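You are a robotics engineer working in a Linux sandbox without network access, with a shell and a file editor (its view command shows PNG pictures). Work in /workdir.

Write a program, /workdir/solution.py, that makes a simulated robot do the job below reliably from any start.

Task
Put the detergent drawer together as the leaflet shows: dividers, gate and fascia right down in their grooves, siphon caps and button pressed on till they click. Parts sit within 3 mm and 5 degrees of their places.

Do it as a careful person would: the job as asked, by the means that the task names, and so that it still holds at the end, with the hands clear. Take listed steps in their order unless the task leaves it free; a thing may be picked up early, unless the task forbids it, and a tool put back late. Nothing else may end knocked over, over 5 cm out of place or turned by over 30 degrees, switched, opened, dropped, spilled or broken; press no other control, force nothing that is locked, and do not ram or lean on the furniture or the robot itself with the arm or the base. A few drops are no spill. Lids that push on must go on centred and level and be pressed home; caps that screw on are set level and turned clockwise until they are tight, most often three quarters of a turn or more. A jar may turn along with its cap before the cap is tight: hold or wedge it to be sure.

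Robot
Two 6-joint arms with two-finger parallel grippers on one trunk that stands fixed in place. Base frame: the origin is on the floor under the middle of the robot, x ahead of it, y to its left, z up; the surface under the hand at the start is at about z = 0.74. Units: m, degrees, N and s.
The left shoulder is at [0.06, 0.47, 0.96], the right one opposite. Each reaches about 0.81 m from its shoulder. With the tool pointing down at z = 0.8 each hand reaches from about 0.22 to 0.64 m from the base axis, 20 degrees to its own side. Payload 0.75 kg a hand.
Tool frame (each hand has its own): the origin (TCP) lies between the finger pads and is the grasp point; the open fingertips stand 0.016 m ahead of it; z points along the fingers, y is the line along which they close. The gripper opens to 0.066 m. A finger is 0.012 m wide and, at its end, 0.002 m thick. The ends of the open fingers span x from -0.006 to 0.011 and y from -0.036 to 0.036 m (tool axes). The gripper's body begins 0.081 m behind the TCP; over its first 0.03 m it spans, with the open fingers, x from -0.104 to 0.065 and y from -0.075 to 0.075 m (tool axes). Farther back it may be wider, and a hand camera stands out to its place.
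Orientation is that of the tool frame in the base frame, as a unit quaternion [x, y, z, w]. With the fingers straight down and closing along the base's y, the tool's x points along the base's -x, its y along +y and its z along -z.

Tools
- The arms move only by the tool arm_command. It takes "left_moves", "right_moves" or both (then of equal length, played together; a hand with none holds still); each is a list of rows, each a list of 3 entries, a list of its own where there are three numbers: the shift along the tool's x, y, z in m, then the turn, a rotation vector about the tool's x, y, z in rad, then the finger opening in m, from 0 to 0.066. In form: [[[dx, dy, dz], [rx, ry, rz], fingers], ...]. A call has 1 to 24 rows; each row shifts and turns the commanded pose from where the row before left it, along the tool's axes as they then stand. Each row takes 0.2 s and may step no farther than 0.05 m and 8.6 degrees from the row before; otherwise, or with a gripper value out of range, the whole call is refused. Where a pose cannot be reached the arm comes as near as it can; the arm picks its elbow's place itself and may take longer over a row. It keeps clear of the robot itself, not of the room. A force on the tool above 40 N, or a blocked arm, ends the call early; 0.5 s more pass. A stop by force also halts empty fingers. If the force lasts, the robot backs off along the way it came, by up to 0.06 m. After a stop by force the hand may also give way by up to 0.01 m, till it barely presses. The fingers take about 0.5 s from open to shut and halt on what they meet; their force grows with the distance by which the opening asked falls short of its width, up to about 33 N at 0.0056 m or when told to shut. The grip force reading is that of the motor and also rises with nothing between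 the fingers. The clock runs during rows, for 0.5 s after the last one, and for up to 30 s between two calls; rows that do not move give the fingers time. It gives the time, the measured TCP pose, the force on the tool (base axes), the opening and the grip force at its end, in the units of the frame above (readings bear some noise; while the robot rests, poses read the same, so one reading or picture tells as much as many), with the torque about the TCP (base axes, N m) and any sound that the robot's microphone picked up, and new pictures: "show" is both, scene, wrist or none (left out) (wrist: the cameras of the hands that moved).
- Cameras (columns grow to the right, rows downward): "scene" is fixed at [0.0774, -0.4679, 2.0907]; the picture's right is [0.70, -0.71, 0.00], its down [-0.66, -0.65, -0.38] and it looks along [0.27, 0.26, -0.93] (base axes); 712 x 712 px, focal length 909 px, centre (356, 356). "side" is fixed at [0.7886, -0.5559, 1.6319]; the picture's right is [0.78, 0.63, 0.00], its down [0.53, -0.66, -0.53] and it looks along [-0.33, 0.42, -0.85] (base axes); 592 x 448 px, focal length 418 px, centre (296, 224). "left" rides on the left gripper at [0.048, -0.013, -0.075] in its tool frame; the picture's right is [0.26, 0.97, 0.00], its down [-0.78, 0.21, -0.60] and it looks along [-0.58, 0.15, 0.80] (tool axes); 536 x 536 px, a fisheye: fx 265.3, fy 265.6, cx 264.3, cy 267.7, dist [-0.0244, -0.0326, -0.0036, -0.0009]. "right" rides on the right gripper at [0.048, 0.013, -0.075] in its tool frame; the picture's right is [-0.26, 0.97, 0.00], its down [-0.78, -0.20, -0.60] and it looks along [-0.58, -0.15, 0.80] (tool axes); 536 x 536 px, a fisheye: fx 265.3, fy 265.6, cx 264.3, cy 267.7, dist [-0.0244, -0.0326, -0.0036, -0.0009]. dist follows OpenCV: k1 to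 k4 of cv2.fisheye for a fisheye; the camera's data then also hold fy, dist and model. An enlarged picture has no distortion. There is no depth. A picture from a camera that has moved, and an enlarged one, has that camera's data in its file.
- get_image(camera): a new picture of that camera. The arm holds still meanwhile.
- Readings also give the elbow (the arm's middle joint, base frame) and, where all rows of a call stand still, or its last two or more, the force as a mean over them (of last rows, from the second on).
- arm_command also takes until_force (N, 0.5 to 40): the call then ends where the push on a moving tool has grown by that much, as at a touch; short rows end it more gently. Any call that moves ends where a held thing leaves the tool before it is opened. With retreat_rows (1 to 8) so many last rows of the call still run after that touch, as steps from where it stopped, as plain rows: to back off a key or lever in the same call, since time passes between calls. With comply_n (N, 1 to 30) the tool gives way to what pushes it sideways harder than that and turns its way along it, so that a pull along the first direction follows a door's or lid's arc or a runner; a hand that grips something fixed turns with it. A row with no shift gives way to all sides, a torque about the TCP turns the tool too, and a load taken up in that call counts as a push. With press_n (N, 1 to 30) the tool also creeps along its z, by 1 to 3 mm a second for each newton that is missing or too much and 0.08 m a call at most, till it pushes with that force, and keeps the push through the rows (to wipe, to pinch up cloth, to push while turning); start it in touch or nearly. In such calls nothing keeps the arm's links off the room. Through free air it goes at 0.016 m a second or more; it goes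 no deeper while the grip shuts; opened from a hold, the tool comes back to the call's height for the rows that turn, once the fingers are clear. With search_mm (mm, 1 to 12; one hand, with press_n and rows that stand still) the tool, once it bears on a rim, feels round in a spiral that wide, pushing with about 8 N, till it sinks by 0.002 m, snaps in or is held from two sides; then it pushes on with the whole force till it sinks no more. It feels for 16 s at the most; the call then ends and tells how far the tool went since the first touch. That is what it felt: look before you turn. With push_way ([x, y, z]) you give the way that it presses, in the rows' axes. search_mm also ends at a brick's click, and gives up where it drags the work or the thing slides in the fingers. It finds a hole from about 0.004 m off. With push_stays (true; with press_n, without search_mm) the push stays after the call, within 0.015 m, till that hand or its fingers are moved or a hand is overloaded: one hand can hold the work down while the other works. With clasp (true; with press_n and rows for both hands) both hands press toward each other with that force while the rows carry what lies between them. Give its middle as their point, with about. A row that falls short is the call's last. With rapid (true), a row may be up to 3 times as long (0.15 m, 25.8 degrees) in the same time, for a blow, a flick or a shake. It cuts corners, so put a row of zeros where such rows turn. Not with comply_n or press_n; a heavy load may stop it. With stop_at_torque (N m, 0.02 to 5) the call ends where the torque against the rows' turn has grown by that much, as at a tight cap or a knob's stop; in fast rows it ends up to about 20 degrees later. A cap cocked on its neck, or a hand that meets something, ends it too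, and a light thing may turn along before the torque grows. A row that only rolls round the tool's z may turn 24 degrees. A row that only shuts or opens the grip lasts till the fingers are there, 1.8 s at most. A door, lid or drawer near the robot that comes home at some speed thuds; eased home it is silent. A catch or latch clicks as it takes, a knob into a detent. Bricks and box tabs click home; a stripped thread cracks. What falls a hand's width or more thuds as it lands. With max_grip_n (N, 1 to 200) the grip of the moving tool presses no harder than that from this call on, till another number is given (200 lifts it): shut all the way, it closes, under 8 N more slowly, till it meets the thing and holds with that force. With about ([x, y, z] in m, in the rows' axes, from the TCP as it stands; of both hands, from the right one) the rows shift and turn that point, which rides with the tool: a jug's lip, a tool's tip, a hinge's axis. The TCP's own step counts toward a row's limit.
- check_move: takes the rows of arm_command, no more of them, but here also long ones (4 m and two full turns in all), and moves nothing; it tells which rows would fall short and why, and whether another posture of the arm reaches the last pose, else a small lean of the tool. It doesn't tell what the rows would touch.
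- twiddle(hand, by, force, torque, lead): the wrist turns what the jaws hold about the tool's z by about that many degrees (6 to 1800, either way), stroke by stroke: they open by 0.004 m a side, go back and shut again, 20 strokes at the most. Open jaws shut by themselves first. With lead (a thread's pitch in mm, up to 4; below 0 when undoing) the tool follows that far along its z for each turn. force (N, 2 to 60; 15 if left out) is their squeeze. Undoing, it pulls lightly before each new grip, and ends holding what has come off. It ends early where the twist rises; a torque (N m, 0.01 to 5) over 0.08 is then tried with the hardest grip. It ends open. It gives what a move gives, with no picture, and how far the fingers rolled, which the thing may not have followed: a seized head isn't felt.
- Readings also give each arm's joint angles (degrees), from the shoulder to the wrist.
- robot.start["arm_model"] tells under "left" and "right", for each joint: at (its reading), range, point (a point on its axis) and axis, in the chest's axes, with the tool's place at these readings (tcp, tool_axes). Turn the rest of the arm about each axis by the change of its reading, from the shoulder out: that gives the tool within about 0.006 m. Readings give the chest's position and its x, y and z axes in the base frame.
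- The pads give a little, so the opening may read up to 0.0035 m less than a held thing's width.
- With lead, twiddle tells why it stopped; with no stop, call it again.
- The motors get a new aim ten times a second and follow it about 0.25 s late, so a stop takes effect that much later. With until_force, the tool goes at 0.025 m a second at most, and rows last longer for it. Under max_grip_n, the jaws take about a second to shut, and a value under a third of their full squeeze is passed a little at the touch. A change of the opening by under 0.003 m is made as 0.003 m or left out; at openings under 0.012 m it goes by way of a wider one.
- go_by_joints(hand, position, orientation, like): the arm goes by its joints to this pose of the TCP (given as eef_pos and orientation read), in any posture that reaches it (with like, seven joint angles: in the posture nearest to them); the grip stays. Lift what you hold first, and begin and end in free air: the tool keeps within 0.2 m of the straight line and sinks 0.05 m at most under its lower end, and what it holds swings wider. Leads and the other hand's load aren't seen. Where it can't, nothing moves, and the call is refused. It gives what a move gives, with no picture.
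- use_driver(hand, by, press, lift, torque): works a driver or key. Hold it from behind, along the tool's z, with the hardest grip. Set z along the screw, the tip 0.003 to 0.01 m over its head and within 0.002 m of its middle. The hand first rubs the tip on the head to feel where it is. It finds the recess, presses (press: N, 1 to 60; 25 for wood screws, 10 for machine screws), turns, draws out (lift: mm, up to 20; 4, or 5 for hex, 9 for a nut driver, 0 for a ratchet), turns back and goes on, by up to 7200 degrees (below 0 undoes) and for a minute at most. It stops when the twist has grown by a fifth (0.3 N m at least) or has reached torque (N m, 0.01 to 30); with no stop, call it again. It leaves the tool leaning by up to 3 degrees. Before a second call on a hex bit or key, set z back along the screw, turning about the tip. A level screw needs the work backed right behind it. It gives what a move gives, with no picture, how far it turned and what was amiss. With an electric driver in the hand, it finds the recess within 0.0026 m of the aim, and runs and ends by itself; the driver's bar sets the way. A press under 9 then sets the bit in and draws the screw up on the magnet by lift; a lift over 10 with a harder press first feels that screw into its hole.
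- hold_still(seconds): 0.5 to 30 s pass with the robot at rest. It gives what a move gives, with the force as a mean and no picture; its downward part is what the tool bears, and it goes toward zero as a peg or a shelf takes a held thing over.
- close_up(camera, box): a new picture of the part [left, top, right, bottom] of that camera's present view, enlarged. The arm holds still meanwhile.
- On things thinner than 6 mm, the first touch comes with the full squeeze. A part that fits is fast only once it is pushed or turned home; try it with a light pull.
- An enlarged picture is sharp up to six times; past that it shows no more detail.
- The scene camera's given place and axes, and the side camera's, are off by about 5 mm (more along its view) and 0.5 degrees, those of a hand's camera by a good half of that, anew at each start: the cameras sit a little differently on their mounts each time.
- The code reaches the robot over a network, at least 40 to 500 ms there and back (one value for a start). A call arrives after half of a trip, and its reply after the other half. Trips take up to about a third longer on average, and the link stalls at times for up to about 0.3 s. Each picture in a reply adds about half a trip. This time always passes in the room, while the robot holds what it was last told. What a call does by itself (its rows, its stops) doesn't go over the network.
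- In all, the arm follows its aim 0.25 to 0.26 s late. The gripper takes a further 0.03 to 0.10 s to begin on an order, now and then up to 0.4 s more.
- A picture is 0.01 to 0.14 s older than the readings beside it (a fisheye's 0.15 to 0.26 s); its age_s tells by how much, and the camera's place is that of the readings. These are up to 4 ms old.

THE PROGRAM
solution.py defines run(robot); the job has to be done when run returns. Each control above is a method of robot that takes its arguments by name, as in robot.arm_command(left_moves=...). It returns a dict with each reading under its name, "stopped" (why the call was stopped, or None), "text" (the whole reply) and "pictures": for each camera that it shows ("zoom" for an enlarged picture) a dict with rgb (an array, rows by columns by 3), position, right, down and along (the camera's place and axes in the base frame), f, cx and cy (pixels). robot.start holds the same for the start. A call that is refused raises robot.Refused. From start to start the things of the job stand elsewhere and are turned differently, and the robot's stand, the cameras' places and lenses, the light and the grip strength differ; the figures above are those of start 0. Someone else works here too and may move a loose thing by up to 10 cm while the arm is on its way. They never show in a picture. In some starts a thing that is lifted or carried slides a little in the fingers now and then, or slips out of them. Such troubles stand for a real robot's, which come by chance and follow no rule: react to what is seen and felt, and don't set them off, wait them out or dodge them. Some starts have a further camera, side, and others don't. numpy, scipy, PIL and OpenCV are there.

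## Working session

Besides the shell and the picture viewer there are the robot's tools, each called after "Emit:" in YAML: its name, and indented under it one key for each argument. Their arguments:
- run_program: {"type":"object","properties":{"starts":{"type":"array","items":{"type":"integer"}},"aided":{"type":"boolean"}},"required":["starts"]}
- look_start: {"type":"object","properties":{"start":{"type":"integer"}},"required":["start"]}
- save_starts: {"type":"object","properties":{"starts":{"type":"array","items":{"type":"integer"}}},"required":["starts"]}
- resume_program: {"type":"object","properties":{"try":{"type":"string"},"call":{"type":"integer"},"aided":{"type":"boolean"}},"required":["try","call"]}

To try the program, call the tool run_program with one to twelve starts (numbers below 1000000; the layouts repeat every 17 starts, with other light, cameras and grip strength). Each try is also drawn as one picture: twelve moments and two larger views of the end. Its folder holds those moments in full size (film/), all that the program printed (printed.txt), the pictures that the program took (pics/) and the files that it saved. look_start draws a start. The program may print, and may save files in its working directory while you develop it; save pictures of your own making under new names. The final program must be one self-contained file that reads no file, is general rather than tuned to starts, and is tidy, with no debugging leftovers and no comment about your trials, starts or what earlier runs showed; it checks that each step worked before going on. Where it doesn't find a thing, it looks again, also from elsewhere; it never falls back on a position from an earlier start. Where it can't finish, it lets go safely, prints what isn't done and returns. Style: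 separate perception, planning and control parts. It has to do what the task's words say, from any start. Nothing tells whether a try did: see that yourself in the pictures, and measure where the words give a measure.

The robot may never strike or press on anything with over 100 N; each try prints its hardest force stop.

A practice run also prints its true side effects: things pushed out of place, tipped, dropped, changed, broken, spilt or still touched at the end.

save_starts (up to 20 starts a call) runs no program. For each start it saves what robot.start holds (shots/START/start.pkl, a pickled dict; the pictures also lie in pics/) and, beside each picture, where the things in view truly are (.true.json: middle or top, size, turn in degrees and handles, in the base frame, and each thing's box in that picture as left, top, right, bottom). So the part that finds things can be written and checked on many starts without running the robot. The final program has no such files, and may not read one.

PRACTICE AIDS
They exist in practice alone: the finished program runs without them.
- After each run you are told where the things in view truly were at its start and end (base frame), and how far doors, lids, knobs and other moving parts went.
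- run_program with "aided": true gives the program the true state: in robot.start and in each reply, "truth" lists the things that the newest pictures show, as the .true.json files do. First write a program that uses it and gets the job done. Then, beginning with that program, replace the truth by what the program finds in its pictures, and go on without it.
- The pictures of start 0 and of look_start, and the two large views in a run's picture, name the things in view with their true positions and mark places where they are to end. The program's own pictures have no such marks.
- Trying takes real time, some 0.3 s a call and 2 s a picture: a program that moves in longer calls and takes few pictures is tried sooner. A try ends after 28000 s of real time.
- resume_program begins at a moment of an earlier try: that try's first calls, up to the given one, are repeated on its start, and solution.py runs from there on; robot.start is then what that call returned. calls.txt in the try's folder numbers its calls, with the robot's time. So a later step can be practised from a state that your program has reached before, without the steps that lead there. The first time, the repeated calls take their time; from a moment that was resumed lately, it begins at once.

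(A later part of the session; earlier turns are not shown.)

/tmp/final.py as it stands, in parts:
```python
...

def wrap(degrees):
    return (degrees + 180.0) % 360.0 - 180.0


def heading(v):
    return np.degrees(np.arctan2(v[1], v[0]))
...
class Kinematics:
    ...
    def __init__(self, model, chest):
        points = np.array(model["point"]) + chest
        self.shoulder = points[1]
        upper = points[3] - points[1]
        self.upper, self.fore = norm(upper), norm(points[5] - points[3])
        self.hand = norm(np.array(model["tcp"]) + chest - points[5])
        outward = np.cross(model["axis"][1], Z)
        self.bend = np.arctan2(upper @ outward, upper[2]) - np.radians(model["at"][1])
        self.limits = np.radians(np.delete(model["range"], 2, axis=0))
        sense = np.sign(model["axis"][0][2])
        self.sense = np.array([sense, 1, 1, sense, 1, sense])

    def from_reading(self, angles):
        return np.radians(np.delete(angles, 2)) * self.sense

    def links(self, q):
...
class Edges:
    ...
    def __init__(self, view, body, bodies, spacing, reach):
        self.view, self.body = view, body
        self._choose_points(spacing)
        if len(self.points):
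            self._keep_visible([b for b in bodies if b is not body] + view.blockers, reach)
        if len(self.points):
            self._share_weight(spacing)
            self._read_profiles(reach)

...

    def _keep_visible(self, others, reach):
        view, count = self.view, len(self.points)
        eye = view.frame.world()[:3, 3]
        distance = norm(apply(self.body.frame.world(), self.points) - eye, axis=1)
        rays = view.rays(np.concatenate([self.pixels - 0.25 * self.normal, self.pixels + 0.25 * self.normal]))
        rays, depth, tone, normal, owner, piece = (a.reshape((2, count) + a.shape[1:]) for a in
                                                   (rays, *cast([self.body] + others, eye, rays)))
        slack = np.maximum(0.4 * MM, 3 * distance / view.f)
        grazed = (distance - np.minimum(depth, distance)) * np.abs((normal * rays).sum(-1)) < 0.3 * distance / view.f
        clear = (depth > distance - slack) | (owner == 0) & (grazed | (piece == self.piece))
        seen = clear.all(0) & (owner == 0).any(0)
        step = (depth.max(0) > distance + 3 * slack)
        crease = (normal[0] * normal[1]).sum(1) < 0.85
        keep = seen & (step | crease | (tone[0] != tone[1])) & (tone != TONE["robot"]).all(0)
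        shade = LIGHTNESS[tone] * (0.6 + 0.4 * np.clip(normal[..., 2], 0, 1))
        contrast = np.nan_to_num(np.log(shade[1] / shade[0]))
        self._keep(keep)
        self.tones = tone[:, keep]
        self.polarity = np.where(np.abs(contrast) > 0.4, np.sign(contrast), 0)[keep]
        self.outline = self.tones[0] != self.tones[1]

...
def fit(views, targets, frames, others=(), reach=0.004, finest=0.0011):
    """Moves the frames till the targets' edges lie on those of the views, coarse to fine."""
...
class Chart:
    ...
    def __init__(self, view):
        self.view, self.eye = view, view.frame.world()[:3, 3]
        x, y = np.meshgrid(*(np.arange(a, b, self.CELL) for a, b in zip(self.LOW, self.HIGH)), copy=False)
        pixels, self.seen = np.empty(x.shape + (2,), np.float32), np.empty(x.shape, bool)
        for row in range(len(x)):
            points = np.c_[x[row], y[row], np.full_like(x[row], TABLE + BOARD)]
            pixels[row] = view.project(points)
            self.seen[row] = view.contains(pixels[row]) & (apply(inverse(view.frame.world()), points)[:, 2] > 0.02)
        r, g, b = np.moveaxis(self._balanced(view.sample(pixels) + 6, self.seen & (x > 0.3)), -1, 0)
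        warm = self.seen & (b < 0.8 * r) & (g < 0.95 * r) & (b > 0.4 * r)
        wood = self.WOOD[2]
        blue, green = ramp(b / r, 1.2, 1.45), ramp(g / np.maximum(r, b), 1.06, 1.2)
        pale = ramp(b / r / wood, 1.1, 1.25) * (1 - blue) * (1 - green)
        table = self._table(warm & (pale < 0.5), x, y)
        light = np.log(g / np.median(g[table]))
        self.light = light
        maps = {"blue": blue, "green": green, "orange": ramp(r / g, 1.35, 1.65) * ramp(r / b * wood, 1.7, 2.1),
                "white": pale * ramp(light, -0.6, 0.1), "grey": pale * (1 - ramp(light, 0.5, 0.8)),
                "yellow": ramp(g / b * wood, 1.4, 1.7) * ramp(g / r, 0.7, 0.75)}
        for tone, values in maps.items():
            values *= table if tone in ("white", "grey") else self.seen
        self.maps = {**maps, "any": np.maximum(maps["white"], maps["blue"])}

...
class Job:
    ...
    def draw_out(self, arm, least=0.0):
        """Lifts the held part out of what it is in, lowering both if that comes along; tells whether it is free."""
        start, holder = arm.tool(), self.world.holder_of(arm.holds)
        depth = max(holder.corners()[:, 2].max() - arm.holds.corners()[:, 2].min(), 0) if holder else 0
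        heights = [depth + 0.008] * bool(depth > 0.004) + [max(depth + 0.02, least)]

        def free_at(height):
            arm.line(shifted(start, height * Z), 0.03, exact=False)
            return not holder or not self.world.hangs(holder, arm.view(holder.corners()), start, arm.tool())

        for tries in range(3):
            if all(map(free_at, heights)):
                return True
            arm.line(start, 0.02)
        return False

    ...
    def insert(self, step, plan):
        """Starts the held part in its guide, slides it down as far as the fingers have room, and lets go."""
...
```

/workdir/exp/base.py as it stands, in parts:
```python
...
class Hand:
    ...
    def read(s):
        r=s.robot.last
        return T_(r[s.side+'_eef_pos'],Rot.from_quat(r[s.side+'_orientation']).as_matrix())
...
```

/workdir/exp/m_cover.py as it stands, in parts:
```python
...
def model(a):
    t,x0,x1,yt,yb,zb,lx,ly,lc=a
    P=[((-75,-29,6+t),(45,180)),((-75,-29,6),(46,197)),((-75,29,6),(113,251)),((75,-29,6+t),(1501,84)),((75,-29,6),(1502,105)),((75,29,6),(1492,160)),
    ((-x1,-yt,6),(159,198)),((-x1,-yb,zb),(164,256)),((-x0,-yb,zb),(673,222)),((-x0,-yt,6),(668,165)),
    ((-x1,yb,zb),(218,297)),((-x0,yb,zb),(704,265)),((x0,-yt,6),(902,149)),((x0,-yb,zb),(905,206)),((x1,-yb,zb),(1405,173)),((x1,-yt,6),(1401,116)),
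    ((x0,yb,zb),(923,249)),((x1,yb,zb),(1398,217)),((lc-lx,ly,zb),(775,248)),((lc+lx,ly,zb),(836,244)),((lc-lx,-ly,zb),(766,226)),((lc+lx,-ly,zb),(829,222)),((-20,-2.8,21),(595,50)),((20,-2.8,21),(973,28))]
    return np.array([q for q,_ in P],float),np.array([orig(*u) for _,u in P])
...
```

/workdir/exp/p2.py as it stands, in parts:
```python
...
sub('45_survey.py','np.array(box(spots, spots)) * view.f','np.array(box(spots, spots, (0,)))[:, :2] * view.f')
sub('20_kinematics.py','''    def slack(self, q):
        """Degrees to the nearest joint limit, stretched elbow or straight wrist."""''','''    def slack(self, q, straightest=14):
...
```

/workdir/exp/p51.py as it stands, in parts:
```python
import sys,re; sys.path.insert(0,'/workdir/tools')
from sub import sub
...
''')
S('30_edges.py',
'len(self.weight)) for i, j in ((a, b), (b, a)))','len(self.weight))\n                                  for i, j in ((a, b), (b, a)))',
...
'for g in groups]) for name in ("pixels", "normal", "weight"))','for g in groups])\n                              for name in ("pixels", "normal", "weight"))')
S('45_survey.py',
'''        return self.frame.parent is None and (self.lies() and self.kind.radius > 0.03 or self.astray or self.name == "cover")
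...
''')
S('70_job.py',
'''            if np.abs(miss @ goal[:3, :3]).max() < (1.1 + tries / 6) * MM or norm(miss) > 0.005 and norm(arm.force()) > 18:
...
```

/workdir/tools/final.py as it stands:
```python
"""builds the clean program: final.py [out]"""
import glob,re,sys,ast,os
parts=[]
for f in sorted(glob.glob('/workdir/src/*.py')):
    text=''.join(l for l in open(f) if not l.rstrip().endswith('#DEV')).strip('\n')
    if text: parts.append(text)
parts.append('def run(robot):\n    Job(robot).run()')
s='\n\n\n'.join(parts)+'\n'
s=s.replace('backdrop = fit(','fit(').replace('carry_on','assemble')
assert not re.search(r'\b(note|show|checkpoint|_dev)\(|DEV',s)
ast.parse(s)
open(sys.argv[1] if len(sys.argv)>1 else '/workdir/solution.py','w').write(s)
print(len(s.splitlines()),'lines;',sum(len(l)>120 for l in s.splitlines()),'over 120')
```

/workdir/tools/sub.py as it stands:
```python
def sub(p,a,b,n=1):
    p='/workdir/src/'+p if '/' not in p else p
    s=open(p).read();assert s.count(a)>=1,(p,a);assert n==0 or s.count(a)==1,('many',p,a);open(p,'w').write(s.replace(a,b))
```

```bash
cd /workdir; export OMP_NUM_THREADS=1 OPENBLAS_NUM_THREADS=1; python3 - <<'E'
import sys; sys.path.insert(0,'/workdir/tools')
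from sub import sub
sub('20_kinematics.py','''        sense = np.sign(model["axis"][0][2])
        self.sense = np.array([sense, 1, 1, sense, 1, sense])

    def from_reading(self, angles):
        return np.radians(np.delete(angles, 2)) * self.sense
''','')
sub('10_geometry.py','''def wrap(degrees):
    return (degrees + 180.0) % 360.0 - 180.0


''','')
sub('30_edges.py','view.blockers, reach)\n','view.blockers)\n') if open('/workdir/src/30_edges.py').read().count('view.blockers, reach)\n')==1 else print('several')
sub('30_edges.py','def _keep_visible(self, others, reach):','def _keep_visible(self, others):')
sub('70_job.py','''        for tries in range(3):
            if all(map(free_at''','''        for _ in range(3):
            if all(map(free_at''')
sub('45_survey.py','''        light = np.log(g / np.median(g[table]))
        self.light = light
''','''        self.light = light = np.log(g / np.median(g[table]))
''')
s=open('/workdir/tools/final.py').read()
s=s.replace(".replace('carry_on'",".replace('outcome = fit([side, view]','fit([side, view]').replace('carry_on'")
open('/workdir/tools/final.py','w').write(s)
E
sed -n 5,22p src/20_kinematics.py; sed -n 108,172p src/30_edges.py; python3 tools/final.py /tmp/final.py; python3 tools/lint.py /tmp/final.py
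```

```text
class Kinematics:
    """One arm: turn, shoulder, elbow, forearm roll, wrist and tool roll, in radians."""

    def __init__(self, model, chest):
        points = np.array(model["point"]) + chest
        self.shoulder = points[1]
        upper = points[3] - points[1]
        self.upper, self.fore = norm(upper), norm(points[5] - points[3])
        self.hand = norm(np.array(model["tcp"]) + chest - points[5])
        outward = np.cross(model["axis"][1], Z)
        self.bend = np.arctan2(upper @ outward, upper[2]) - np.radians(model["at"][1])
        self.limits = np.radians(np.delete(model["range"], 2, axis=0))

    def links(self, q):
        """The tool's pose, and a point and the direction of each joint's axis."""
        base = exp_rot(Z * q[0])
        elbow = self.shoulder + self.upper * (base @ exp_rot(Y * (q[1] + self.bend)))[:, 2]
        forearm = base @ exp_rot(Y * (q[1] + q[2]))
def tone_match(tone, colours, lenient=True):
    """How well colours (..., 3) suit the tones of their rows, from 0 to 1; glare washes them out."""
    r, g, b = np.moveaxis(colours + 6.0, -1, 0)
    blue = ramp(b / r, 1.05, 1.4)
    green = ramp(g / np.maximum(r, b), 1.08, 1.3)
    orange = ramp(r / g, 1.5, 1.8) * ramp(r / b, 2.4, 3.2)
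    plain = 1 - np.maximum(np.maximum(blue, green), orange)
    pale = ramp(b / r, 0.55, 0.75)
    glare = lenient * ramp(colours.max(-1), 205, 230)
    by_tone = {"blue": np.maximum(blue, glare * ramp(b / r, 0.98, 1.08)),
               "green": np.maximum(green, glare * ramp(g / np.maximum(r, b), 1.0, 1.1)),
               "orange": np.maximum(orange, glare * ramp(r / b, 1.05, 1.3)),
               "grey": plain * pale,
               "white": plain * (0.3 + 0.7 * pale) * ramp(g, 35, 70),
               "wood": plain * (1 - ramp(b / r, 0.72, 0.9))}
    match = np.ones(r.shape)
    for name, value in by_tone.items():
        rows = tone == TONE[name]
        match[rows] = value[rows]
    return match


class Edges:
    """Points on the edges of a body that a view should show, and what the view has there."""

    def __init__(self, view, body, bodies, spacing, reach):
        self.view, self.body = view, body
        self._choose_points(spacing)
        if len(self.points):
            self._keep_visible([b for b in bodies if b is not body] + view.blockers)
        if len(self.points):
            self._share_weight(spacing)
            self._read_profiles(reach)

    def _choose_points(self, spacing):
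        view, T = self.view, self.body.frame.world()
        eye = apply(inverse(T), view.frame.world()[:3, 3])
        ends = []
        for solid in self.body.solids:
            plain = solid.tone == "hole" or np.ptp(solid.corners, axis=0).min() > min(4 * norm(eye) / view.f, MM)
            facing = (solid.normals @ eye > solid.offsets)[solid.edge_faces] & plain
            pair = solid.normals[solid.edge_faces]
            sharp = (pair[:, 0] * pair[:, 1]).sum(1) < 0.85
            ends.append(solid.corners[solid.edges[(facing[:, 0] != facing[:, 1]) | (facing.all(1) & sharp)]])
        piece = np.repeat(np.arange(len(ends)), [len(lines) for lines in ends])
        inside, ends = view.clip(np.concatenate(ends), T)
        pixels = view.project(apply(T, ends))
        length = norm(pixels[:, 1] - pixels[:, 0], axis=1)
        counts = np.round(np.where(length > 2.5, np.maximum(length / spacing, 1), 0)).astype(int)
        edge = np.repeat(np.arange(len(ends)), counts)
        share = (np.arange(len(edge)) - np.repeat(np.cumsum(counts) - counts, counts) + 0.5) / counts[edge]
        near, far = apply(inverse(view.frame.world()) @ T, ends[edge])[..., 2].T
        along = ends[edge, 1] - ends[edge, 0]
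        self.points = ends[edge, 0] + along * (share * near / (share * near + (1 - share) * far))[:, None]
        self.along, self.piece = unit(along), piece[inside][edge]
        self.weight = np.minimum(length[edge] / counts[edge] / spacing, 1.0)
        self.pixels = view.project(apply(T, self.points))
        tangent = unit(pixels[edge, 1] - pixels[edge, 0])
        self.normal = np.c_[-tangent[:, 1], tangent[:, 0]]

    def _keep(self, rows):
        for name in ("points", "along", "pixels", "normal", "weight"):
            setattr(self, name, getattr(self, name)[rows])

    def _keep_visible(self, others):
3421 lines; 0 over 120
unused global _
unused local amount edges 924
unused local score edges 927
unused local merit edges 932
unused local __init__ values 1259
```

```bash
cd /workdir; rm -rf /tmp/src_p63; cp -r src /tmp/src_p63; python3 tools/final.py; cp solution.py /tmp/final_p63.py
```

```text
3421 lines; 0 over 120
```

Emit:
run_program:
  starts: [209,210,211,212,213,214,215,216]

```text
start 209: the program ran to its end; ended at 1218 s after 576 calls; force stops 0; side effects: none; picture: runs/069_start209/film.png
truly, at the start (base frame, m): detergent drawer middle [0.503, -0.089, 0.764], turned -156.0 degrees; long divider middle [0.603, -0.345, 0.771], turned -77.0 degrees; short divider middle [0.591, 0.164, 0.771], turned -84.0 degrees; short divider middle [0.598, 0.099, 0.771], turned -84.0 degrees; liquid gate middle [0.485, 0.119, 0.776], turned -84.0 degrees; softener cover middle [0.555, -0.44, 0.759], turned 91.0 degrees; drawer fascia middle [0.467, 0.327, 0.749], turned -99.0 degrees; siphon cap middle [0.401, -0.344, 0.757], turned 22.0 degrees; siphon cap middle [0.431, -0.419, 0.757], turned 25.0 degrees; release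 button middle [0.478, -0.517, 0.748], turned 4.0 degrees; divider board middle [0.541, 0.163, 0.75], turned -84.0 degrees; siphon board middle [0.52, -0.363, 0.751], turned -77.0 degrees
truly, at the end (base frame, m): detergent drawer middle [0.474, -0.109, 0.764], turned -98.0 degrees; long divider middle [0.473, -0.109, 0.766], turned -98.0 degrees; short divider middle [0.507, -0.077, 0.766], turned 82.0 degrees; short divider middle [0.496, -0.151, 0.766], turned 82.0 degrees; liquid gate middle [0.447, -0.095, 0.771], turned 82.0 degrees; softener cover middle [0.496, -0.15, 0.792], turned 82.0 degrees; drawer fascia middle [0.49, 0.008, 0.775], turned -98.0 degrees; siphon cap middle [0.491, -0.187, 0.766], turned 0.0 degrees; siphon cap middle [0.501, -0.114, 0.766], turned 5.0 degrees; release button middle [0.432, -0.204, 0.785], turned -98.0 degrees
The drawer is put together.

start 210: the program ran to its end; ended at 1216 s after 491 calls; force stops 0; side effects: none; picture: runs/069_start210/film.png
truly, at the start (base frame, m): detergent drawer middle [0.455, -0.014, 0.764], turned -157.0 degrees; long divider middle [0.522, -0.376, 0.771], turned 84.0 degrees; short divider middle [0.533, 0.214, 0.771], turned -90.0 degrees; short divider middle [0.533, 0.149, 0.771], turned -90.0 degrees; liquid gate middle [0.423, 0.182, 0.776], turned -90.0 degrees; softener cover middle [0.472, -0.315, 0.759], turned -100.0 degrees; drawer fascia middle [0.508, 0.248, 0.784], turned 95.0 degrees; siphon cap middle [0.376, -0.264, 0.757], turned -16.0 degrees; siphon cap middle [0.4, -0.333, 0.757], turned -97.0 degrees; release button middle [0.382, -0.403, 0.757], turned -134.0 degrees; divider board middle [0.483, 0.219, 0.75], turned -90.0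 degrees; siphon board middle [0.467, -0.314, 0.751], turned -100.0 degrees
truly, at the end (base frame, m): detergent drawer middle [0.419, -0.04, 0.764], turned -89.0 degrees; long divider middle [0.419, -0.041, 0.766], turned -89.0 degrees; short divider middle [0.448, -0.078, 0.766], turned -89.0 degrees; short divider middle [0.447, -0.004, 0.766], turned -89.0 degrees; liquid gate middle [0.39, -0.031, 0.771], turned -89.0 degrees; softener cover middle [0.448, -0.079, 0.792], turned -89.0 degrees; drawer fascia middle [0.417, 0.078, 0.775], turned -89.0 degrees; siphon cap middle [0.447, -0.041, 0.766], turned -41.0 degrees; siphon cap middle [0.448, -0.115, 0.766], turned -12.0 degrees; release button middle [0.392, -0.14, 0.785], turned -89.0 degrees
The drawer is put together.

start 211: the program ran to its end; ended at 1062 s after 520 calls; force stops 0; side effects: none; picture: runs/069_start211/film.png
truly, at the start (base frame, m): detergent drawer middle [0.451, -0.022, 0.764], turned 8.0 degrees; long divider middle [0.583, -0.301, 0.771], turned -86.0 degrees; short divider middle [0.516, 0.27, 0.771], turned -78.0 degrees; short divider middle [0.529, 0.206, 0.771], turned -78.0 degrees; liquid gate middle [0.415, 0.215, 0.776], turned -78.0 degrees; softener cover middle [0.513, -0.195, 0.759], turned 88.0 degrees; drawer fascia middle [0.453, 0.326, 0.784], turned -78.0 degrees; siphon cap middle [0.366, -0.212, 0.755], turned -173.0 degrees; siphon cap middle [0.403, -0.278, 0.757], turned 19.0 degrees; release button middle [0.407, -0.35, 0.757], turned 91.0 degrees; divider board middle [0.466, 0.264, 0.75], turned -78.0 degrees; siphon board middle [0.498, -0.307, 0.751], turned -86.0 degrees; yellow t-shirt middle [0.725, 0.514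, 0.775], its own corners (two of the hem, then the upper outer ends) [[0.73, 0.594, 0.742], [0.748, 0.518, 0.741], [0.627, 0.497, 0.741], [0.798, 0.574, 0.743]], the middle of its top edge [0.672, 0.422, 0.742], 17% lying open
truly, at the end (base frame, m): detergent drawer middle [0.466, -0.041, 0.764], turned -72.0 degrees; long divider middle [0.466, -0.042, 0.766], turned -72.0 degrees; short divider middle [0.505, -0.069, 0.766], turned 108.0 degrees; short divider middle [0.482, 0.001, 0.766], turned 108.0 degrees; liquid gate middle [0.436, -0.04, 0.771], turned -73.0 degrees; softener cover middle [0.504, -0.07, 0.792], turned -72.0 degrees; drawer fascia middle [0.43, 0.071, 0.775], turned -72.0 degrees; siphon cap middle [0.515, -0.104, 0.766], turned 29.0 degrees; siphon cap middle [0.493, -0.034, 0.766], turned 120.0 degrees; release button middle [0.469, -0.144, 0.785], turned -73.0 degrees
the cap is not where it was
The drawer is put together.

start 212: the program ran to its end; ended at 1283 s after 534 calls; force stops 0; side effects: none; picture: runs/069_start212/film.png
truly, at the start (base frame, m): detergent drawer middle [0.449, -0.003, 0.764], turned -99.0 degrees; long divider middle [0.477, -0.29, 0.771], turned -88.0 degrees; short divider middle [0.42, 0.249, 0.771], turned -89.0 degrees; short divider middle [0.42, 0.184, 0.771], turned -89.0 degrees; liquid gate middle [0.31, 0.215, 0.776], turned -89.0 degrees; softener cover middle [0.393, -0.221, 0.759], turned 90.0 degrees; drawer fascia middle [0.369, 0.316, 0.784], turned -89.0 degrees; siphon cap middle [0.295, -0.18, 0.757], turned -47.0 degrees; siphon cap middle [0.297, -0.282, 0.757], turned 143.0 degrees; release button middle [0.404, -0.402, 0.757], turned -68.0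 degrees; divider board middle [0.37, 0.254, 0.75], turned -89.0 degrees; siphon board middle [0.392, -0.293, 0.751], turned -88.0 degrees; drawer leaflet middle [0.679, 0.008, 0.873], turned -92.0 degrees
truly, at the end (base frame, m): detergent drawer middle [0.361, -0.02, 0.764], turned -91.0 degrees; long divider middle [0.361, -0.02, 0.766], turned -91.0 degrees; short divider middle [0.389, -0.059, 0.766], turned -91.0 degrees; short divider middle [0.39, 0.016, 0.766], turned 89.0 degrees; liquid gate middle [0.333, -0.01, 0.771], turned -90.0 degrees; softener cover middle [0.389, -0.059, 0.792], turned -91.0 degrees; drawer fascia middle [0.362, 0.098, 0.775], turned -91.0 degrees; siphon cap middle [0.389, -0.022, 0.766], turned -8.0 degrees; siphon cap middle [0.389, -0.096, 0.766], turned 36.0 degrees; release button middle [0.332, -0.119, 0.785], turned -91.0 degrees; divider board middle [0.37, 0.254, 0.75], turned -89.0 degrees
the cap is not where it was
the right arm was stopped: stopped in row 10 (right hand): the held thing left the tool; the commanded pose is now the measured one
The drawer is put together.

start 213: the program ran to its end; ended at 870 s after 436 calls; force stops 0; side effects: none; picture: runs/069_start213/film.png
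truly, at the start (base frame, m): detergent drawer middle [0.43, -0.045, 0.764], turned 8.0 degrees; long divider middle [0.508, -0.288, 0.771], turned -78.0 degrees; short divider middle [0.498, 0.25, 0.771], turned -94.0 degrees; short divider middle [0.494, 0.185, 0.771], turned -94.0 degrees; liquid gate middle [0.386, 0.224, 0.776], turned -94.0 degrees; softener cover middle [0.43, -0.305, 0.759], turned -78.0 degrees; drawer fascia middle [0.419, 0.356, 0.784], turned 152.0 degrees; siphon cap middle [0.33, -0.282, 0.757], turned 70.0 degrees; siphon cap middle [0.299, -0.351, 0.753], turned -148.0 degrees; release button middle [0.334, -0.401, 0.757], turned 134.0 degrees; divider board middle [0.449, 0.258, 0.75], turned -94.0 degrees; siphon board middle [0.425, -0.306, 0.751], turned -78.0 degrees; drawer leaflet middle [0.705, 0.06, 0.873], turned -90.0 degrees
truly, at the end (base frame, m): detergent drawer middle [0.358, -0.047, 0.764], turned -92.0 degrees; long divider middle [0.358, -0.048, 0.766], turned -92.0 degrees; short divider middle [0.387, -0.012, 0.766], turned 88.0 degrees; short divider middle [0.385, -0.087, 0.766], turned 88.0 degrees; liquid gate middle [0.33, -0.037, 0.771], turned -92.0 degrees; softener cover middle [0.385, -0.087, 0.792], turned -92.0 degrees; drawer fascia middle [0.363, 0.07, 0.775], turned -92.0 degrees; siphon cap middle [0.384, -0.123, 0.766], turned -81.0 degrees; siphon cap middle [0.386, -0.049, 0.766], turned -168.0 degrees; release button middle [0.327, -0.145, 0.785], turned -92.0 degrees
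The drawer is put together.

start 214: the program ran to its end; ended at 1027 s after 455 calls; force stops 0; side effects: none; picture: runs/069_start214/film.png
truly, at the start (base frame, m): detergent drawer middle [0.51, 0.023, 0.764], turned -89.0 degrees; long divider middle [0.557, -0.276, 0.771], turned -102.0 degrees; short divider middle [0.539, 0.27, 0.771], turned -90.0 degrees; short divider middle [0.539, 0.205, 0.771], turned -90.0 degrees; liquid gate middle [0.429, 0.238, 0.776], turned -90.0 degrees; softener cover middle [0.478, -0.259, 0.759], turned -102.0 degrees; drawer fascia middle [0.49, 0.338, 0.784], turned -90.0 degrees; siphon cap middle [0.399, -0.202, 0.757], turned 140.0 degrees; siphon cap middle [0.404, -0.243, 0.769], turned -102.0 degrees; release button middle [0.357, -0.31, 0.757], turned -87.0 degrees; divider board middle [0.489, 0.275, 0.75], turned -90.0 degrees; siphon board middle [0.473, -0.258, 0.751], turned -102.0 degrees; yellow t-shirt middle [0.725, 0.514, 0.775], its own corners (two of the hem, then the upper outer ends) [[0.73, 0.594, 0.742], [0.748, 0.518, 0.741], [0.627, 0.497, 0.741], [0.798, 0.574, 0.743]], the middle of its top edge [0.672, 0.422, 0.742], 17% lying open; drawer leaflet middle [0.744, 0.02, 0.873], turned -94.0 degrees
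truly, at the end (base frame, m): detergent drawer middle [0.415, 0.007, 0.764], turned -98.0 degrees; long divider middle [0.415, 0.007, 0.766], turned -98.0 degrees; short divider middle [0.438, -0.035, 0.766], turned -97.0 degrees; short divider middle [0.448, 0.039, 0.766], turned -98.0 degrees; liquid gate middle [0.388, 0.021, 0.771], turned 82.0 degrees; softener cover middle [0.438, -0.035, 0.792], turned -98.0 degrees; drawer fascia middle [0.431, 0.124, 0.775], turned -98.0 degrees; siphon cap middle [0.433, -0.071, 0.766], turned 4.0 degrees; siphon cap middle [0.443, 0.002, 0.766], turned -150.0 degrees; release button middle [0.374, -0.087, 0.785], turned -98.0 degrees
The drawer is put together.

start 215: the program ran to its end; ended at 1106 s after 469 calls; force stops 0; side effects: none; picture: runs/069_start215/film.png
truly, at the start (base frame, m): detergent drawer middle [0.471, -0.011, 0.764], turned 179.0 degrees; long divider middle [0.592, -0.314, 0.771], turned -90.0 degrees; short divider middle [0.519, 0.193, 0.771], turned -99.0 degrees; short divider middle [0.509, 0.129, 0.771], turned -99.0 degrees; liquid gate middle [0.405, 0.179, 0.776], turned -99.0 degrees; softener cover middle [0.523, -0.445, 0.759], turned 89.0 degrees; drawer fascia middle [0.481, 0.268, 0.784], turned -99.0 degrees; siphon cap middle [0.423, -0.225, 0.757], turned -19.0 degrees; siphon cap middle [0.368, -0.289, 0.757], turned -37.0 degrees; release button middle [0.369, -0.415, 0.757], turned -147.0 degrees; divider board middle [0.471, 0.206, 0.75], turned -99.0 degrees; yellow t-shirt middle [0.725, 0.464, 0.775], its own corners (two of the hem, then the upper outer ends) [[0.73, 0.544, 0.742], [0.748, 0.468, 0.741], [0.627, 0.447, 0.741],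 [0.798, 0.524, 0.743]], the middle of its top edge [0.672, 0.372, 0.742], 17% lying open; siphon board middle [0.485, -0.338, 0.751], turned -90.0 degrees
truly, at the end (base frame, m): detergent drawer middle [0.399, -0.065, 0.764], turned -92.0 degrees; long divider middle [0.399, -0.065, 0.766], turned -92.0 degrees; short divider middle [0.426, -0.104, 0.766], turned -93.0 degrees; short divider middle [0.428, -0.029, 0.766], turned 88.0 degrees; liquid gate middle [0.371, -0.053, 0.771], turned -92.0 degrees; softener cover middle [0.426, -0.103, 0.792], turned -92.0 degrees; drawer fascia middle [0.403, 0.053, 0.775], turned -92.0 degrees; siphon cap middle [0.427, -0.067, 0.766], turned 26.0 degrees; siphon cap middle [0.424, -0.141, 0.766], turned 42.0 degrees; release button middle [0.368, -0.163, 0.785], turned -92.0 degrees
The drawer is put together.

start 216: the program ran to its end; ended at 1144 s after 551 calls; force stops 0; side effects: none; picture: runs/069_start216/film.png
truly, at the start (base frame, m): detergent drawer middle [0.432, -0.045, 0.764], turned -161.0 degrees; long divider middle [0.51, -0.375, 0.771], turned -97.0 degrees; short divider middle [0.455, 0.22, 0.771], turned -96.0 degrees; short divider middle [0.448, 0.155, 0.771], turned -96.0 degrees; liquid gate middle [0.342, 0.199, 0.776], turned -96.0 degrees; softener cover middle [0.431, -0.366, 0.759], turned -97.0 degrees; drawer fascia middle [0.412, 0.292, 0.784], turned -96.0 degrees; siphon cap middle [0.393, -0.26, 0.757], turned -11.0 degrees; siphon cap middle [0.311, -0.288, 0.756], turned 157.0 degrees; release button middle [0.346, -0.476, 0.757], turned -44.0 degrees; divider board middle [0.406, 0.23, 0.75], turned -96.0 degrees; yellow t-shirt middle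 [0.675, 0.464, 0.775], its own corners (two of the hem, then the upper outer ends) [[0.68, 0.544, 0.742], [0.698, 0.468, 0.741], [0.577, 0.447, 0.741], [0.748, 0.524, 0.743]], the middle of its top edge [0.622, 0.372, 0.742], 17% lying open; siphon board middle [0.426, -0.365, 0.751], turned -97.0 degrees
truly, at the end (base frame, m): detergent drawer middle [0.381, -0.052, 0.764], turned -79.0 degrees; long divider middle [0.381, -0.052, 0.766], turned -79.0 degrees; short divider middle [0.402, -0.011, 0.766], turned -79.0 degrees; short divider middle [0.416, -0.084, 0.766], turned 101.0 degrees; liquid gate middle [0.351, -0.047, 0.771], turned -79.0 degrees; softener cover middle [0.416, -0.083, 0.792], turned -79.0 degrees; drawer fascia middle [0.359, 0.064, 0.775], turned -79.0 degrees; siphon cap middle [0.409, -0.047, 0.766], turned 83.0 degrees; siphon cap middle [0.422, -0.12, 0.766], turned -90.0 degrees; release button middle [0.372, -0.154, 0.785], turned -79.0 degrees
The drawer is put together.
```

Emit:
run_program:
  starts: [217,218,219,220,221,222,223,224]

```text
start 217: the program ran to its end; ended at 1089 s after 508 calls; force stops 0; side effects: none; picture: runs/070_start217/film.png
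truly, at the start (base frame, m): detergent drawer middle [0.432, -0.08, 0.764], turned 166.0 degrees; long divider middle [0.524, -0.315, 0.771], turned -91.0 degrees; short divider middle [0.444, 0.247, 0.771], turned -93.0 degrees; short divider middle [0.44, 0.182, 0.771], turned -93.0 degrees; liquid gate middle [0.332, 0.22, 0.776], turned -93.0 degrees; softener cover middle [0.444, -0.313, 0.759], turned -91.0 degrees; drawer fascia middle [0.398, 0.317, 0.784], turned -93.0 degrees; siphon cap middle [0.31, -0.241, 0.754], turned -161.0 degrees; siphon cap middle [0.37, -0.288, 0.757], turned -69.0 degrees; release button middle [0.367, -0.459, 0.748], turned 130.0 degrees; divider board middle [0.394, 0.255, 0.75], turned -93.0 degrees; siphon board middle [0.439, -0.313, 0.751], turned -91.0 degrees
truly, at the end (base frame, m): detergent drawer middle [0.362, -0.003, 0.764], turned -105.0 degrees; long divider middle [0.362, -0.003, 0.766], turned -105.0 degrees; short divider middle [0.38, -0.047, 0.766], turned 75.0 degrees; short divider middle [0.399, 0.025, 0.766], turned 75.0 degrees; liquid gate middle [0.338, 0.014, 0.771], turned 75.0 degrees; softener cover middle [0.38, -0.046, 0.792], turned -105.0 degrees; drawer fascia middle [0.393, 0.111, 0.775], turned -105.0 degrees; siphon cap middle [0.37, -0.083, 0.766], turned -66.0 degrees; siphon cap middle [0.389, -0.011, 0.766], turned -40.0 degrees; release button middle [0.309, -0.091, 0.785], turned -105.0 degrees
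The drawer is put together.

start 218: the program ran to its end; ended at 1267 s after 609 calls; force stops 0; side effects: none; picture: runs/070_start218/film.png
truly, at the start (base frame, m): detergent drawer middle [0.561, -0.127, 0.764], turned -165.0 degrees; long divider middle [0.629, -0.443, 0.771], turned -94.0 degrees; short divider middle [0.591, 0.116, 0.771], turned -92.0 degrees; short divider middle [0.589, 0.051, 0.771], turned -92.0 degrees; liquid gate middle [0.48, 0.086, 0.776], turned -92.0 degrees; softener cover middle [0.549, -0.437, 0.759], turned -94.0 degrees; drawer fascia middle [0.566, 0.29, 0.754], turned 67.0 degrees; siphon cap middle [0.41, -0.364, 0.748], turned 176.0 degrees; siphon cap middle [0.473, -0.431, 0.769], turned -94.0 degrees; release button middle [0.518, -0.584, 0.748], turned -16.0 degrees; divider board middle [0.541, 0.122, 0.75], turned -92.0 degrees
truly, at the end (base frame, m): detergent drawer middle [0.523, -0.094, 0.764], turned -5.0 degrees; long divider middle [0.523, -0.094, 0.766], turned -5.0 degrees; short divider middle [0.489, -0.063, 0.766], turned 175.0 degrees; short divider middle [0.563, -0.069, 0.766], turned 175.0 degrees; liquid gate middle [0.51, -0.121, 0.771], turned -5.0 degrees; softener cover middle [0.563, -0.069, 0.792], turned -5.0 degrees; drawer fascia middle [0.405, -0.083, 0.775], turned -5.0 degrees; siphon cap middle [0.526, -0.066, 0.766], turned -128.0 degrees; siphon cap middle [0.6, -0.072, 0.766], turned 155.0 degrees; release button middle [0.619, -0.13, 0.785], turned -6.0 degrees
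the fingers do not get to the short divider
The drawer is put together.

start 219: the program ran to its end; ended at 1077 s after 515 calls; force stops 0; side effects: none; picture: runs/070_start219/film.png
truly, at the start (base frame, m): detergent drawer middle [0.479, -0.132, 0.764], turned 39.0 degrees; long divider middle [0.552, -0.422, 0.771], turned -91.0 degrees; short divider middle [0.53, 0.155, 0.771], turned -93.0 degrees; short divider middle [0.527, 0.09, 0.771], turned -93.0 degrees; liquid gate middle [0.419, 0.127, 0.776], turned -93.0 degrees; softener cover middle [0.476, -0.445, 0.759], turned 91.0 degrees; drawer fascia middle [0.467, 0.273, 0.784], turned 68.0 degrees; siphon cap middle [0.359, -0.31, 0.757], turned 107.0 degrees; siphon cap middle [0.357, -0.404, 0.757], turned 38.0 degrees; release button middle [0.354, -0.495, 0.757], turned 47.0 degrees; divider board middle [0.481, 0.162, 0.75], turned -93.0 degrees; siphon board middle [0.449, -0.401, 0.751], turned -87.0 degrees
truly, at the end (base frame, m): detergent drawer middle [0.41, -0.115, 0.764], turned -99.0 degrees; long divider middle [0.41, -0.114, 0.766], turned -99.0 degrees; short divider middle [0.444, -0.083, 0.766], turned 80.0 degrees; short divider middle [0.432, -0.156, 0.766], turned 80.0 degrees; liquid gate middle [0.384, -0.1, 0.771], turned 81.0 degrees; softener cover middle [0.432, -0.156, 0.792], turned 80.0 degrees; drawer fascia middle [0.429, 0.002, 0.775], turned -99.0 degrees; siphon cap middle [0.426, -0.193, 0.766], turned -69.0 degrees; siphon cap middle [0.438, -0.12, 0.766], turned -169.0 degrees; release button middle [0.366, -0.208, 0.785], turned -100.0 degrees
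The drawer is put together.

start 220: the program ran to its end; ended at 1093 s after 537 calls; force stops 0; side effects: none; picture: runs/070_start220/film.png
truly, at the start (base frame, m): detergent drawer middle [0.448, -0.152, 0.764], turned 139.0 degrees; long divider middle [0.52, -0.438, 0.771], turned -90.0 degrees; short divider middle [0.504, 0.108, 0.771], turned -94.0 degrees; short divider middle [0.499, 0.044, 0.771], turned -94.0 degrees; liquid gate middle [0.392, 0.084, 0.776], turned -94.0 degrees; softener cover middle [0.44, -0.438, 0.759], turned -90.0 degrees; drawer fascia middle [0.457, 0.213, 0.784], turned 96.0 degrees; siphon cap middle [0.303, -0.318, 0.748], turned -167.0 degrees; siphon cap middle [0.335, -0.431, 0.757], turned 164.0 degrees; release button middle [0.339, -0.551, 0.757], turned 83.0 degrees; divider board middle [0.455, 0.117, 0.75], turned -94.0 degrees; siphon board middle [0.435, -0.438, 0.751], turned -90.0 degrees; drawer leaflet middle [0.716, -0.246, 0.873], turned -84.0 degrees
truly, at the end (base frame, m): detergent drawer middle [0.378, -0.135, 0.764], turned -91.0 degrees; long divider middle [0.378, -0.135, 0.766], turned -91.0 degrees; short divider middle [0.406, -0.099, 0.766], turned 89.0 degrees; short divider middle [0.405, -0.173, 0.766], turned 89.0 degrees; liquid gate middle [0.35, -0.124, 0.771], turned 89.0 degrees; softener cover middle [0.406, -0.174, 0.792], turned -91.0 degrees; drawer fascia middle [0.38, -0.017, 0.775], turned -91.0 degrees; siphon cap middle [0.406, -0.136, 0.766], turned 64.0 degrees; siphon cap middle [0.405, -0.21, 0.766], turned -88.0 degrees; release button middle [0.348, -0.233, 0.785], turned -91.0 degrees
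The drawer is put together.

start 221: the program ran to its end; ended at 1219 s after 592 calls; force stops 1, the hardest at 40 N; side effects: none; picture: runs/070_start221/film.png
truly, at the start (base frame, m): detergent drawer middle [0.49, -0.169, 0.764], turned 8.0 degrees; long divider middle [0.589, -0.428, 0.771], turned -89.0 degrees; short divider middle [0.52, 0.149, 0.771], turned -93.0 degrees; short divider middle [0.517, 0.084, 0.771], turned -93.0 degrees; liquid gate middle [0.408, 0.121, 0.776], turned -93.0 degrees; softener cover middle [0.509, -0.429, 0.759], turned -89.0 degrees; drawer fascia middle [0.473, 0.219, 0.784], turned -93.0 degrees; siphon cap middle [0.455, -0.34, 0.757], turned 35.0 degrees; siphon cap middle [0.428, -0.386, 0.757], turned -33.0 degrees; release button middle [0.367, -0.494, 0.748], turned -156.0 degrees; divider board middle [0.47, 0.156, 0.75], turned -93.0 degrees; siphon board middle [0.504, -0.429, 0.751], turned -89.0 degrees
truly, at the end (base frame, m): detergent drawer middle [0.481, -0.116, 0.764], turned -104.0 degrees; long divider middle [0.481, -0.116, 0.766], turned -104.0 degrees; short divider middle [0.499, -0.16, 0.766], turned 76.0 degrees; short divider middle [0.517, -0.088, 0.766], turned 75.0 degrees; liquid gate middle [0.456, -0.1, 0.771], turned -104.0 degrees; softener cover middle [0.498, -0.159, 0.792], turned -104.0 degrees; drawer fascia middle [0.51, -0.002, 0.775], turned -104.0 degrees; siphon cap middle [0.489, -0.196, 0.766], turned 1.0 degrees; siphon cap middle [0.508, -0.124, 0.766], turned -21.0 degrees; release button middle [0.429, -0.205, 0.785], turned -104.0 degrees
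the left arm does not reach so far
the left arm was stopped: stopped in row 1 (left hand): the force on the tool passed its limit at 40 N (the readings are from after the stop); the commanded pose is now the measured one
The drawer is put together.

start 222: the program ran to its end; ended at 862 s after 469 calls; force stops 0; side effects: none; picture: runs/070_start222/film.png
truly, at the start (base frame, m): detergent drawer middle [0.469, -0.045, 0.764], turned 58.0 degrees; long divider middle [0.574, -0.351, 0.771], turned -99.0 degrees; short divider middle [0.55, 0.217, 0.771], turned -88.0 degrees; short divider middle [0.553, 0.152, 0.771], turned -88.0 degrees; liquid gate middle [0.442, 0.18, 0.776], turned -88.0 degrees; softener cover middle [0.495, -0.339, 0.759], turned -99.0 degrees; drawer fascia middle [0.498, 0.283, 0.784], turned -88.0 degrees; siphon cap middle [0.373, -0.262, 0.754], turned 176.0 degrees; siphon cap middle [0.386, -0.297, 0.757], turned 26.0 degrees; release button middle [0.356, -0.371, 0.754], turned -66.0 degrees; divider board middle [0.5, 0.221, 0.75], turned -88.0 degrees; siphon board middle [0.49, -0.338, 0.751], turned -99.0 degrees
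truly, at the end (base frame, m): detergent drawer middle [0.43, -0.054, 0.764], turned -85.0 degrees; long divider middle [0.43, -0.053, 0.766], turned -85.0 degrees; short divider middle [0.461, -0.089, 0.766], turned 95.0 degrees; short divider middle [0.455, -0.015, 0.766], turned 95.0 degrees; liquid gate middle [0.401, -0.046, 0.771], turned -85.0 degrees; softener cover middle [0.461, -0.089, 0.792], turned -85.0 degrees; drawer fascia middle [0.42, 0.064, 0.775], turned -85.0 degrees; siphon cap middle [0.464, -0.126, 0.766], turned -177.0 degrees; siphon cap middle [0.458, -0.052, 0.766], turned -85.0 degrees; release button middle [0.411, -0.155, 0.785], turned 95.0 degrees
The drawer is put together.

start 223: the program ran to its end; ended at 1084 s after 500 calls; force stops 0; side effects: none; picture: runs/070_start223/film.png
truly, at the start (base frame, m): detergent drawer middle [0.501, -0.12, 0.764], turned -17.0 degrees; long divider middle [0.59, -0.431, 0.771], turned -93.0 degrees; short divider middle [0.519, 0.165, 0.771], turned -95.0 degrees; short divider middle [0.513, 0.1, 0.771], turned -95.0 degrees; liquid gate middle [0.406, 0.142, 0.776], turned -95.0 degrees; softener cover middle [0.528, -0.368, 0.759], turned -92.0 degrees; drawer fascia middle [0.511, 0.263, 0.784], turned -96.0 degrees; siphon cap middle [0.389, -0.355, 0.757], turned -49.0 degrees; siphon cap middle [0.303, -0.442, 0.748], turned 12.0 degrees; release button middle [0.401, -0.491, 0.757], turned -175.0 degrees; divider board middle [0.47, 0.175, 0.75], turned -95.0 degrees
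truly, at the end (base frame, m): detergent drawer middle [0.398, -0.076, 0.764], turned -97.0 degrees; long divider middle [0.398, -0.076, 0.766], turned -97.0 degrees; short divider middle [0.421, -0.117, 0.766], turned -98.0 degrees; short divider middle [0.431, -0.044, 0.766], turned -97.0 degrees; liquid gate middle [0.371, -0.062, 0.771], turned 83.0 degrees; softener cover middle [0.421, -0.117, 0.792], turned -98.0 degrees; drawer fascia middle [0.413, 0.041, 0.775], turned -97.0 degrees; siphon cap middle [0.425, -0.08, 0.766], turned 4.0 degrees; siphon cap middle [0.416, -0.154, 0.766], turned 124.0 degrees; release button middle [0.357, -0.17, 0.785], turned -97.0 degrees
The drawer is put together.

start 224: the program ran to its end; ended at 1481 s after 788 calls; force stops 0; side effects: none; picture: runs/070_start224/film.png
truly, at the start (base frame, m): detergent drawer middle [0.459, -0.142, 0.764], turned 178.0 degrees; long divider middle [0.556, -0.439, 0.771], turned -91.0 degrees; short divider middle [0.535, 0.117, 0.771], turned -90.0 degrees; short divider middle [0.535, 0.052, 0.771], turned -90.0 degrees; liquid gate middle [0.425, 0.084, 0.776], turned -90.0 degrees; softener cover middle [0.476, -0.437, 0.759], turned -91.0 degrees; drawer fascia middle [0.556, 0.274, 0.775], turned 97.0 degrees; siphon cap middle [0.356, -0.342, 0.757], turned -94.0 degrees; siphon cap middle [0.366, -0.424, 0.757], turned -126.0 degrees; release button middle [0.445, -0.557, 0.757], turned -63.0 degrees; divider board middle [0.485, 0.122, 0.75], turned -90.0 degrees
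truly, at the end (base frame, m): detergent drawer middle [0.485, -0.118, 0.764], turned -13.0 degrees; long divider middle [0.485, -0.118, 0.766], turned -13.0 degrees; short divider middle [0.456, -0.083, 0.766], turned 168.0 degrees; short divider middle [0.529, -0.099, 0.766], turned 168.0 degrees; liquid gate middle [0.469, -0.143, 0.771], turned 167.0 degrees; softener cover middle [0.528, -0.099, 0.792], turned 167.0 degrees; drawer fascia middle [0.37, -0.092, 0.775], turned -13.0 degrees; siphon cap middle [0.492, -0.091, 0.766], turned -64.0 degrees; siphon cap middle [0.564, -0.107, 0.766], turned 1.0 degrees; release button middle [0.575, -0.167, 0.785], turned -13.0 degrees
the left arm does not reach so far
The drawer is put together.
```

```bash
cd /workdir; cat > tools/check.py <<'E'
# rows: start; drawer, long, short, short, gate, cover, fascia, cap, cap, button as x y z yaw (mm, degrees)
import sys,numpy as np
SEAT=[[(0,0,766)],[(-36,28,766),(38,28,766)],[(-36,28,766),(38,28,766)],[(-10,-28,771)],[(38,28,792)],[(-118,0,775)],[(1,28,766),(75,28,766)],[(1,28,766),(75,28,766)],[(99,-28,785)]]
MOD=[360,180,180,180,180,360,0,0,180]
for l in sys.stdin:
    if not l.strip(): continue
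    v=np.array(l.replace(';',' ').split(),float);n,v=int(v[0]),v[1:].reshape(-1,4);d=v[0];a=np.radians(d[3])
    R=np.array([[np.cos(a),np.sin(a)],[-np.sin(a),np.cos(a)]])
    e=[min(np.linalg.norm(np.r_[R@(p[:2]-d[:2]),p[2]]-s) for s in S) for p,S in zip(v[1:],SEAT)]
    t=[abs((p[3]-d[3]+m/2)%m-m/2) for p,m in zip(v[1:],MOD) if m]
    print(n,'worst %.1f mm %.0f deg'%(max(e),max(t)))
E
python3 tools/check.py <<'E'
209; 474 -109 764 -98; 473 -109 766 -98; 507 -77 766 82; 496 -151 766 82; 447 -95 771 82; 496 -150 792 82; 490 8 775 -98; 491 -187 766 0; 501 -114 766 5; 432 -204 785 -98
210; 419 -40 764 -89; 419 -41 766 -89; 448 -78 766 -89; 447 -4 766 -89; 390 -31 771 -89; 448 -79 792 -89; 417 78 775 -89; 447 -41 766 0; 448 -115 766 0; 392 -140 785 -89
211; 466 -41 764 -72; 466 -42 766 -72; 505 -69 766 108; 482 1 766 108; 436 -40 771 -73; 504 -70 792 -72; 430 71 775 -72; 515 -104 766 0; 493 -34 766 0; 469 -144 785 -73
212; 361 -20 764 -91; 361 -20 766 -91; 389 -59 766 -91; 390 16 766 89; 333 -10 771 -90; 389 -59 792 -91; 362 98 775 -91; 389 -22 766 0; 389 -96 766 0; 332 -119 785 -91
213; 358 -47 764 -92; 358 -48 766 -92; 387 -12 766 88; 385 -87 766 88; 330 -37 771 -92; 385 -87 792 -92; 363 70 775 -92; 384 -123 766 0; 386 -49 766 0; 327 -145 785 -92
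214; 415 7 764 -98; 415 7 766 -98; 438 -35 766 -97; 448 39 766 -98; 388 21 771 82; 438 -35 792 -98; 431 124 775 -98; 433 -71 766 0; 443 2 766 0; 374 -87 785 -98
215; 399 -65 764 -92; 399 -65 766 -92; 426 -104 766 -93; 428 -29 766 88; 371 -53 771 -92; 426 -103 792 -92; 403 53 775 -92; 427 -67 766 0; 424 -141 766 0; 368 -163 785 -92
216; 381 -52 764 -79; 381 -52 766 -79; 402 -11 766 -79; 416 -84 766 101; 351 -47 771 -79; 416 -83 792 -79; 359 64 775 -79; 409 -47 766 0; 422 -120 766 0; 372 -154 785 -79
217; 362 -3 764 -105; 362 -3 766 -105; 380 -47 766 75; 399 25 766 75; 338 14 771 75; 380 -46 792 -105; 393 111 775 -105; 370 -83 766 0; 389 -11 766 0; 309 -91 785 -105
218; 523 -94 764 -5; 523 -94 766 -5; 489 -63 766 175; 563 -69 766 175; 510 -121 771 -5; 563 -69 792 -5; 405 -83 775 -5; 526 -66 766 0; 600 -72 766 0; 619 -130 785 -6
219; 410 -115 764 -99; 410 -114 766 -99; 444 -83 766 80; 432 -156 766 80; 384 -100 771 81; 432 -156 792 80; 429 2 775 -99; 426 -193 766 0; 438 -120 766 0; 366 -208 785 -100
220; 378 -135 764 -91; 378 -135 766 -91; 406 -99 766 89; 405 -173 766 89; 350 -124 771 89; 406 -174 792 -91; 380 -17 775 -91; 406 -136 766 0; 405 -210 766 0; 348 -233 785 -91
221; 481 -116 764 -104; 481 -116 766 -104; 499 -160 766 76; 517 -88 766 75; 456 -100 771 -104; 498 -159 792 -104; 510 -2 775 -104; 489 -196 766 0; 508 -124 766 0; 429 -205 785 -104
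222; 430 -54 764 -85; 430 -53 766 -85; 461 -89 766 95; 455 -15 766 95; 401 -46 771 -85; 461 -89 792 -85; 420 64 775 -85; 464 -126 766 0; 458 -52 766 0; 411 -155 785 95
223; 398 -76 764 -97; 398 -76 766 -97; 421 -117 766 -98; 431 -44 766 -97; 371 -62 771 83; 421 -117 792 -98; 413 41 775 -97; 425 -80 766 0; 416 -154 766 0; 357 -170 785 -97
224; 485 -118 764 -13; 485 -118 766 -13; 456 -83 766 168; 529 -99 766 168; 469 -143 771 167; 528 -99 792 167; 370 -92 775 -13; 492 -91 766 0; 564 -107 766 0; 575 -167 785 -13
E
mkdir -p keep; cp solution.py keep/final_p63.py
```

```text
209 worst 1.0 mm 0 deg
210 worst 1.5 mm 0 deg
211 worst 1.6 mm 1 deg
212 worst 1.4 mm 1 deg
213 worst 1.3 mm 0 deg
214 worst 0.7 mm 1 deg
215 worst 1.1 mm 1 deg
216 worst 1.0 mm 0 deg
217 worst 1.2 mm 0 deg
218 worst 0.8 mm 1 deg
219 worst 1.1 mm 1 deg
220 worst 0.8 mm 0 deg
221 worst 1.2 mm 1 deg
222 worst 1.0 mm 0 deg
223 worst 1.4 mm 1 deg
224 worst 0.7 mm 1 deg
```

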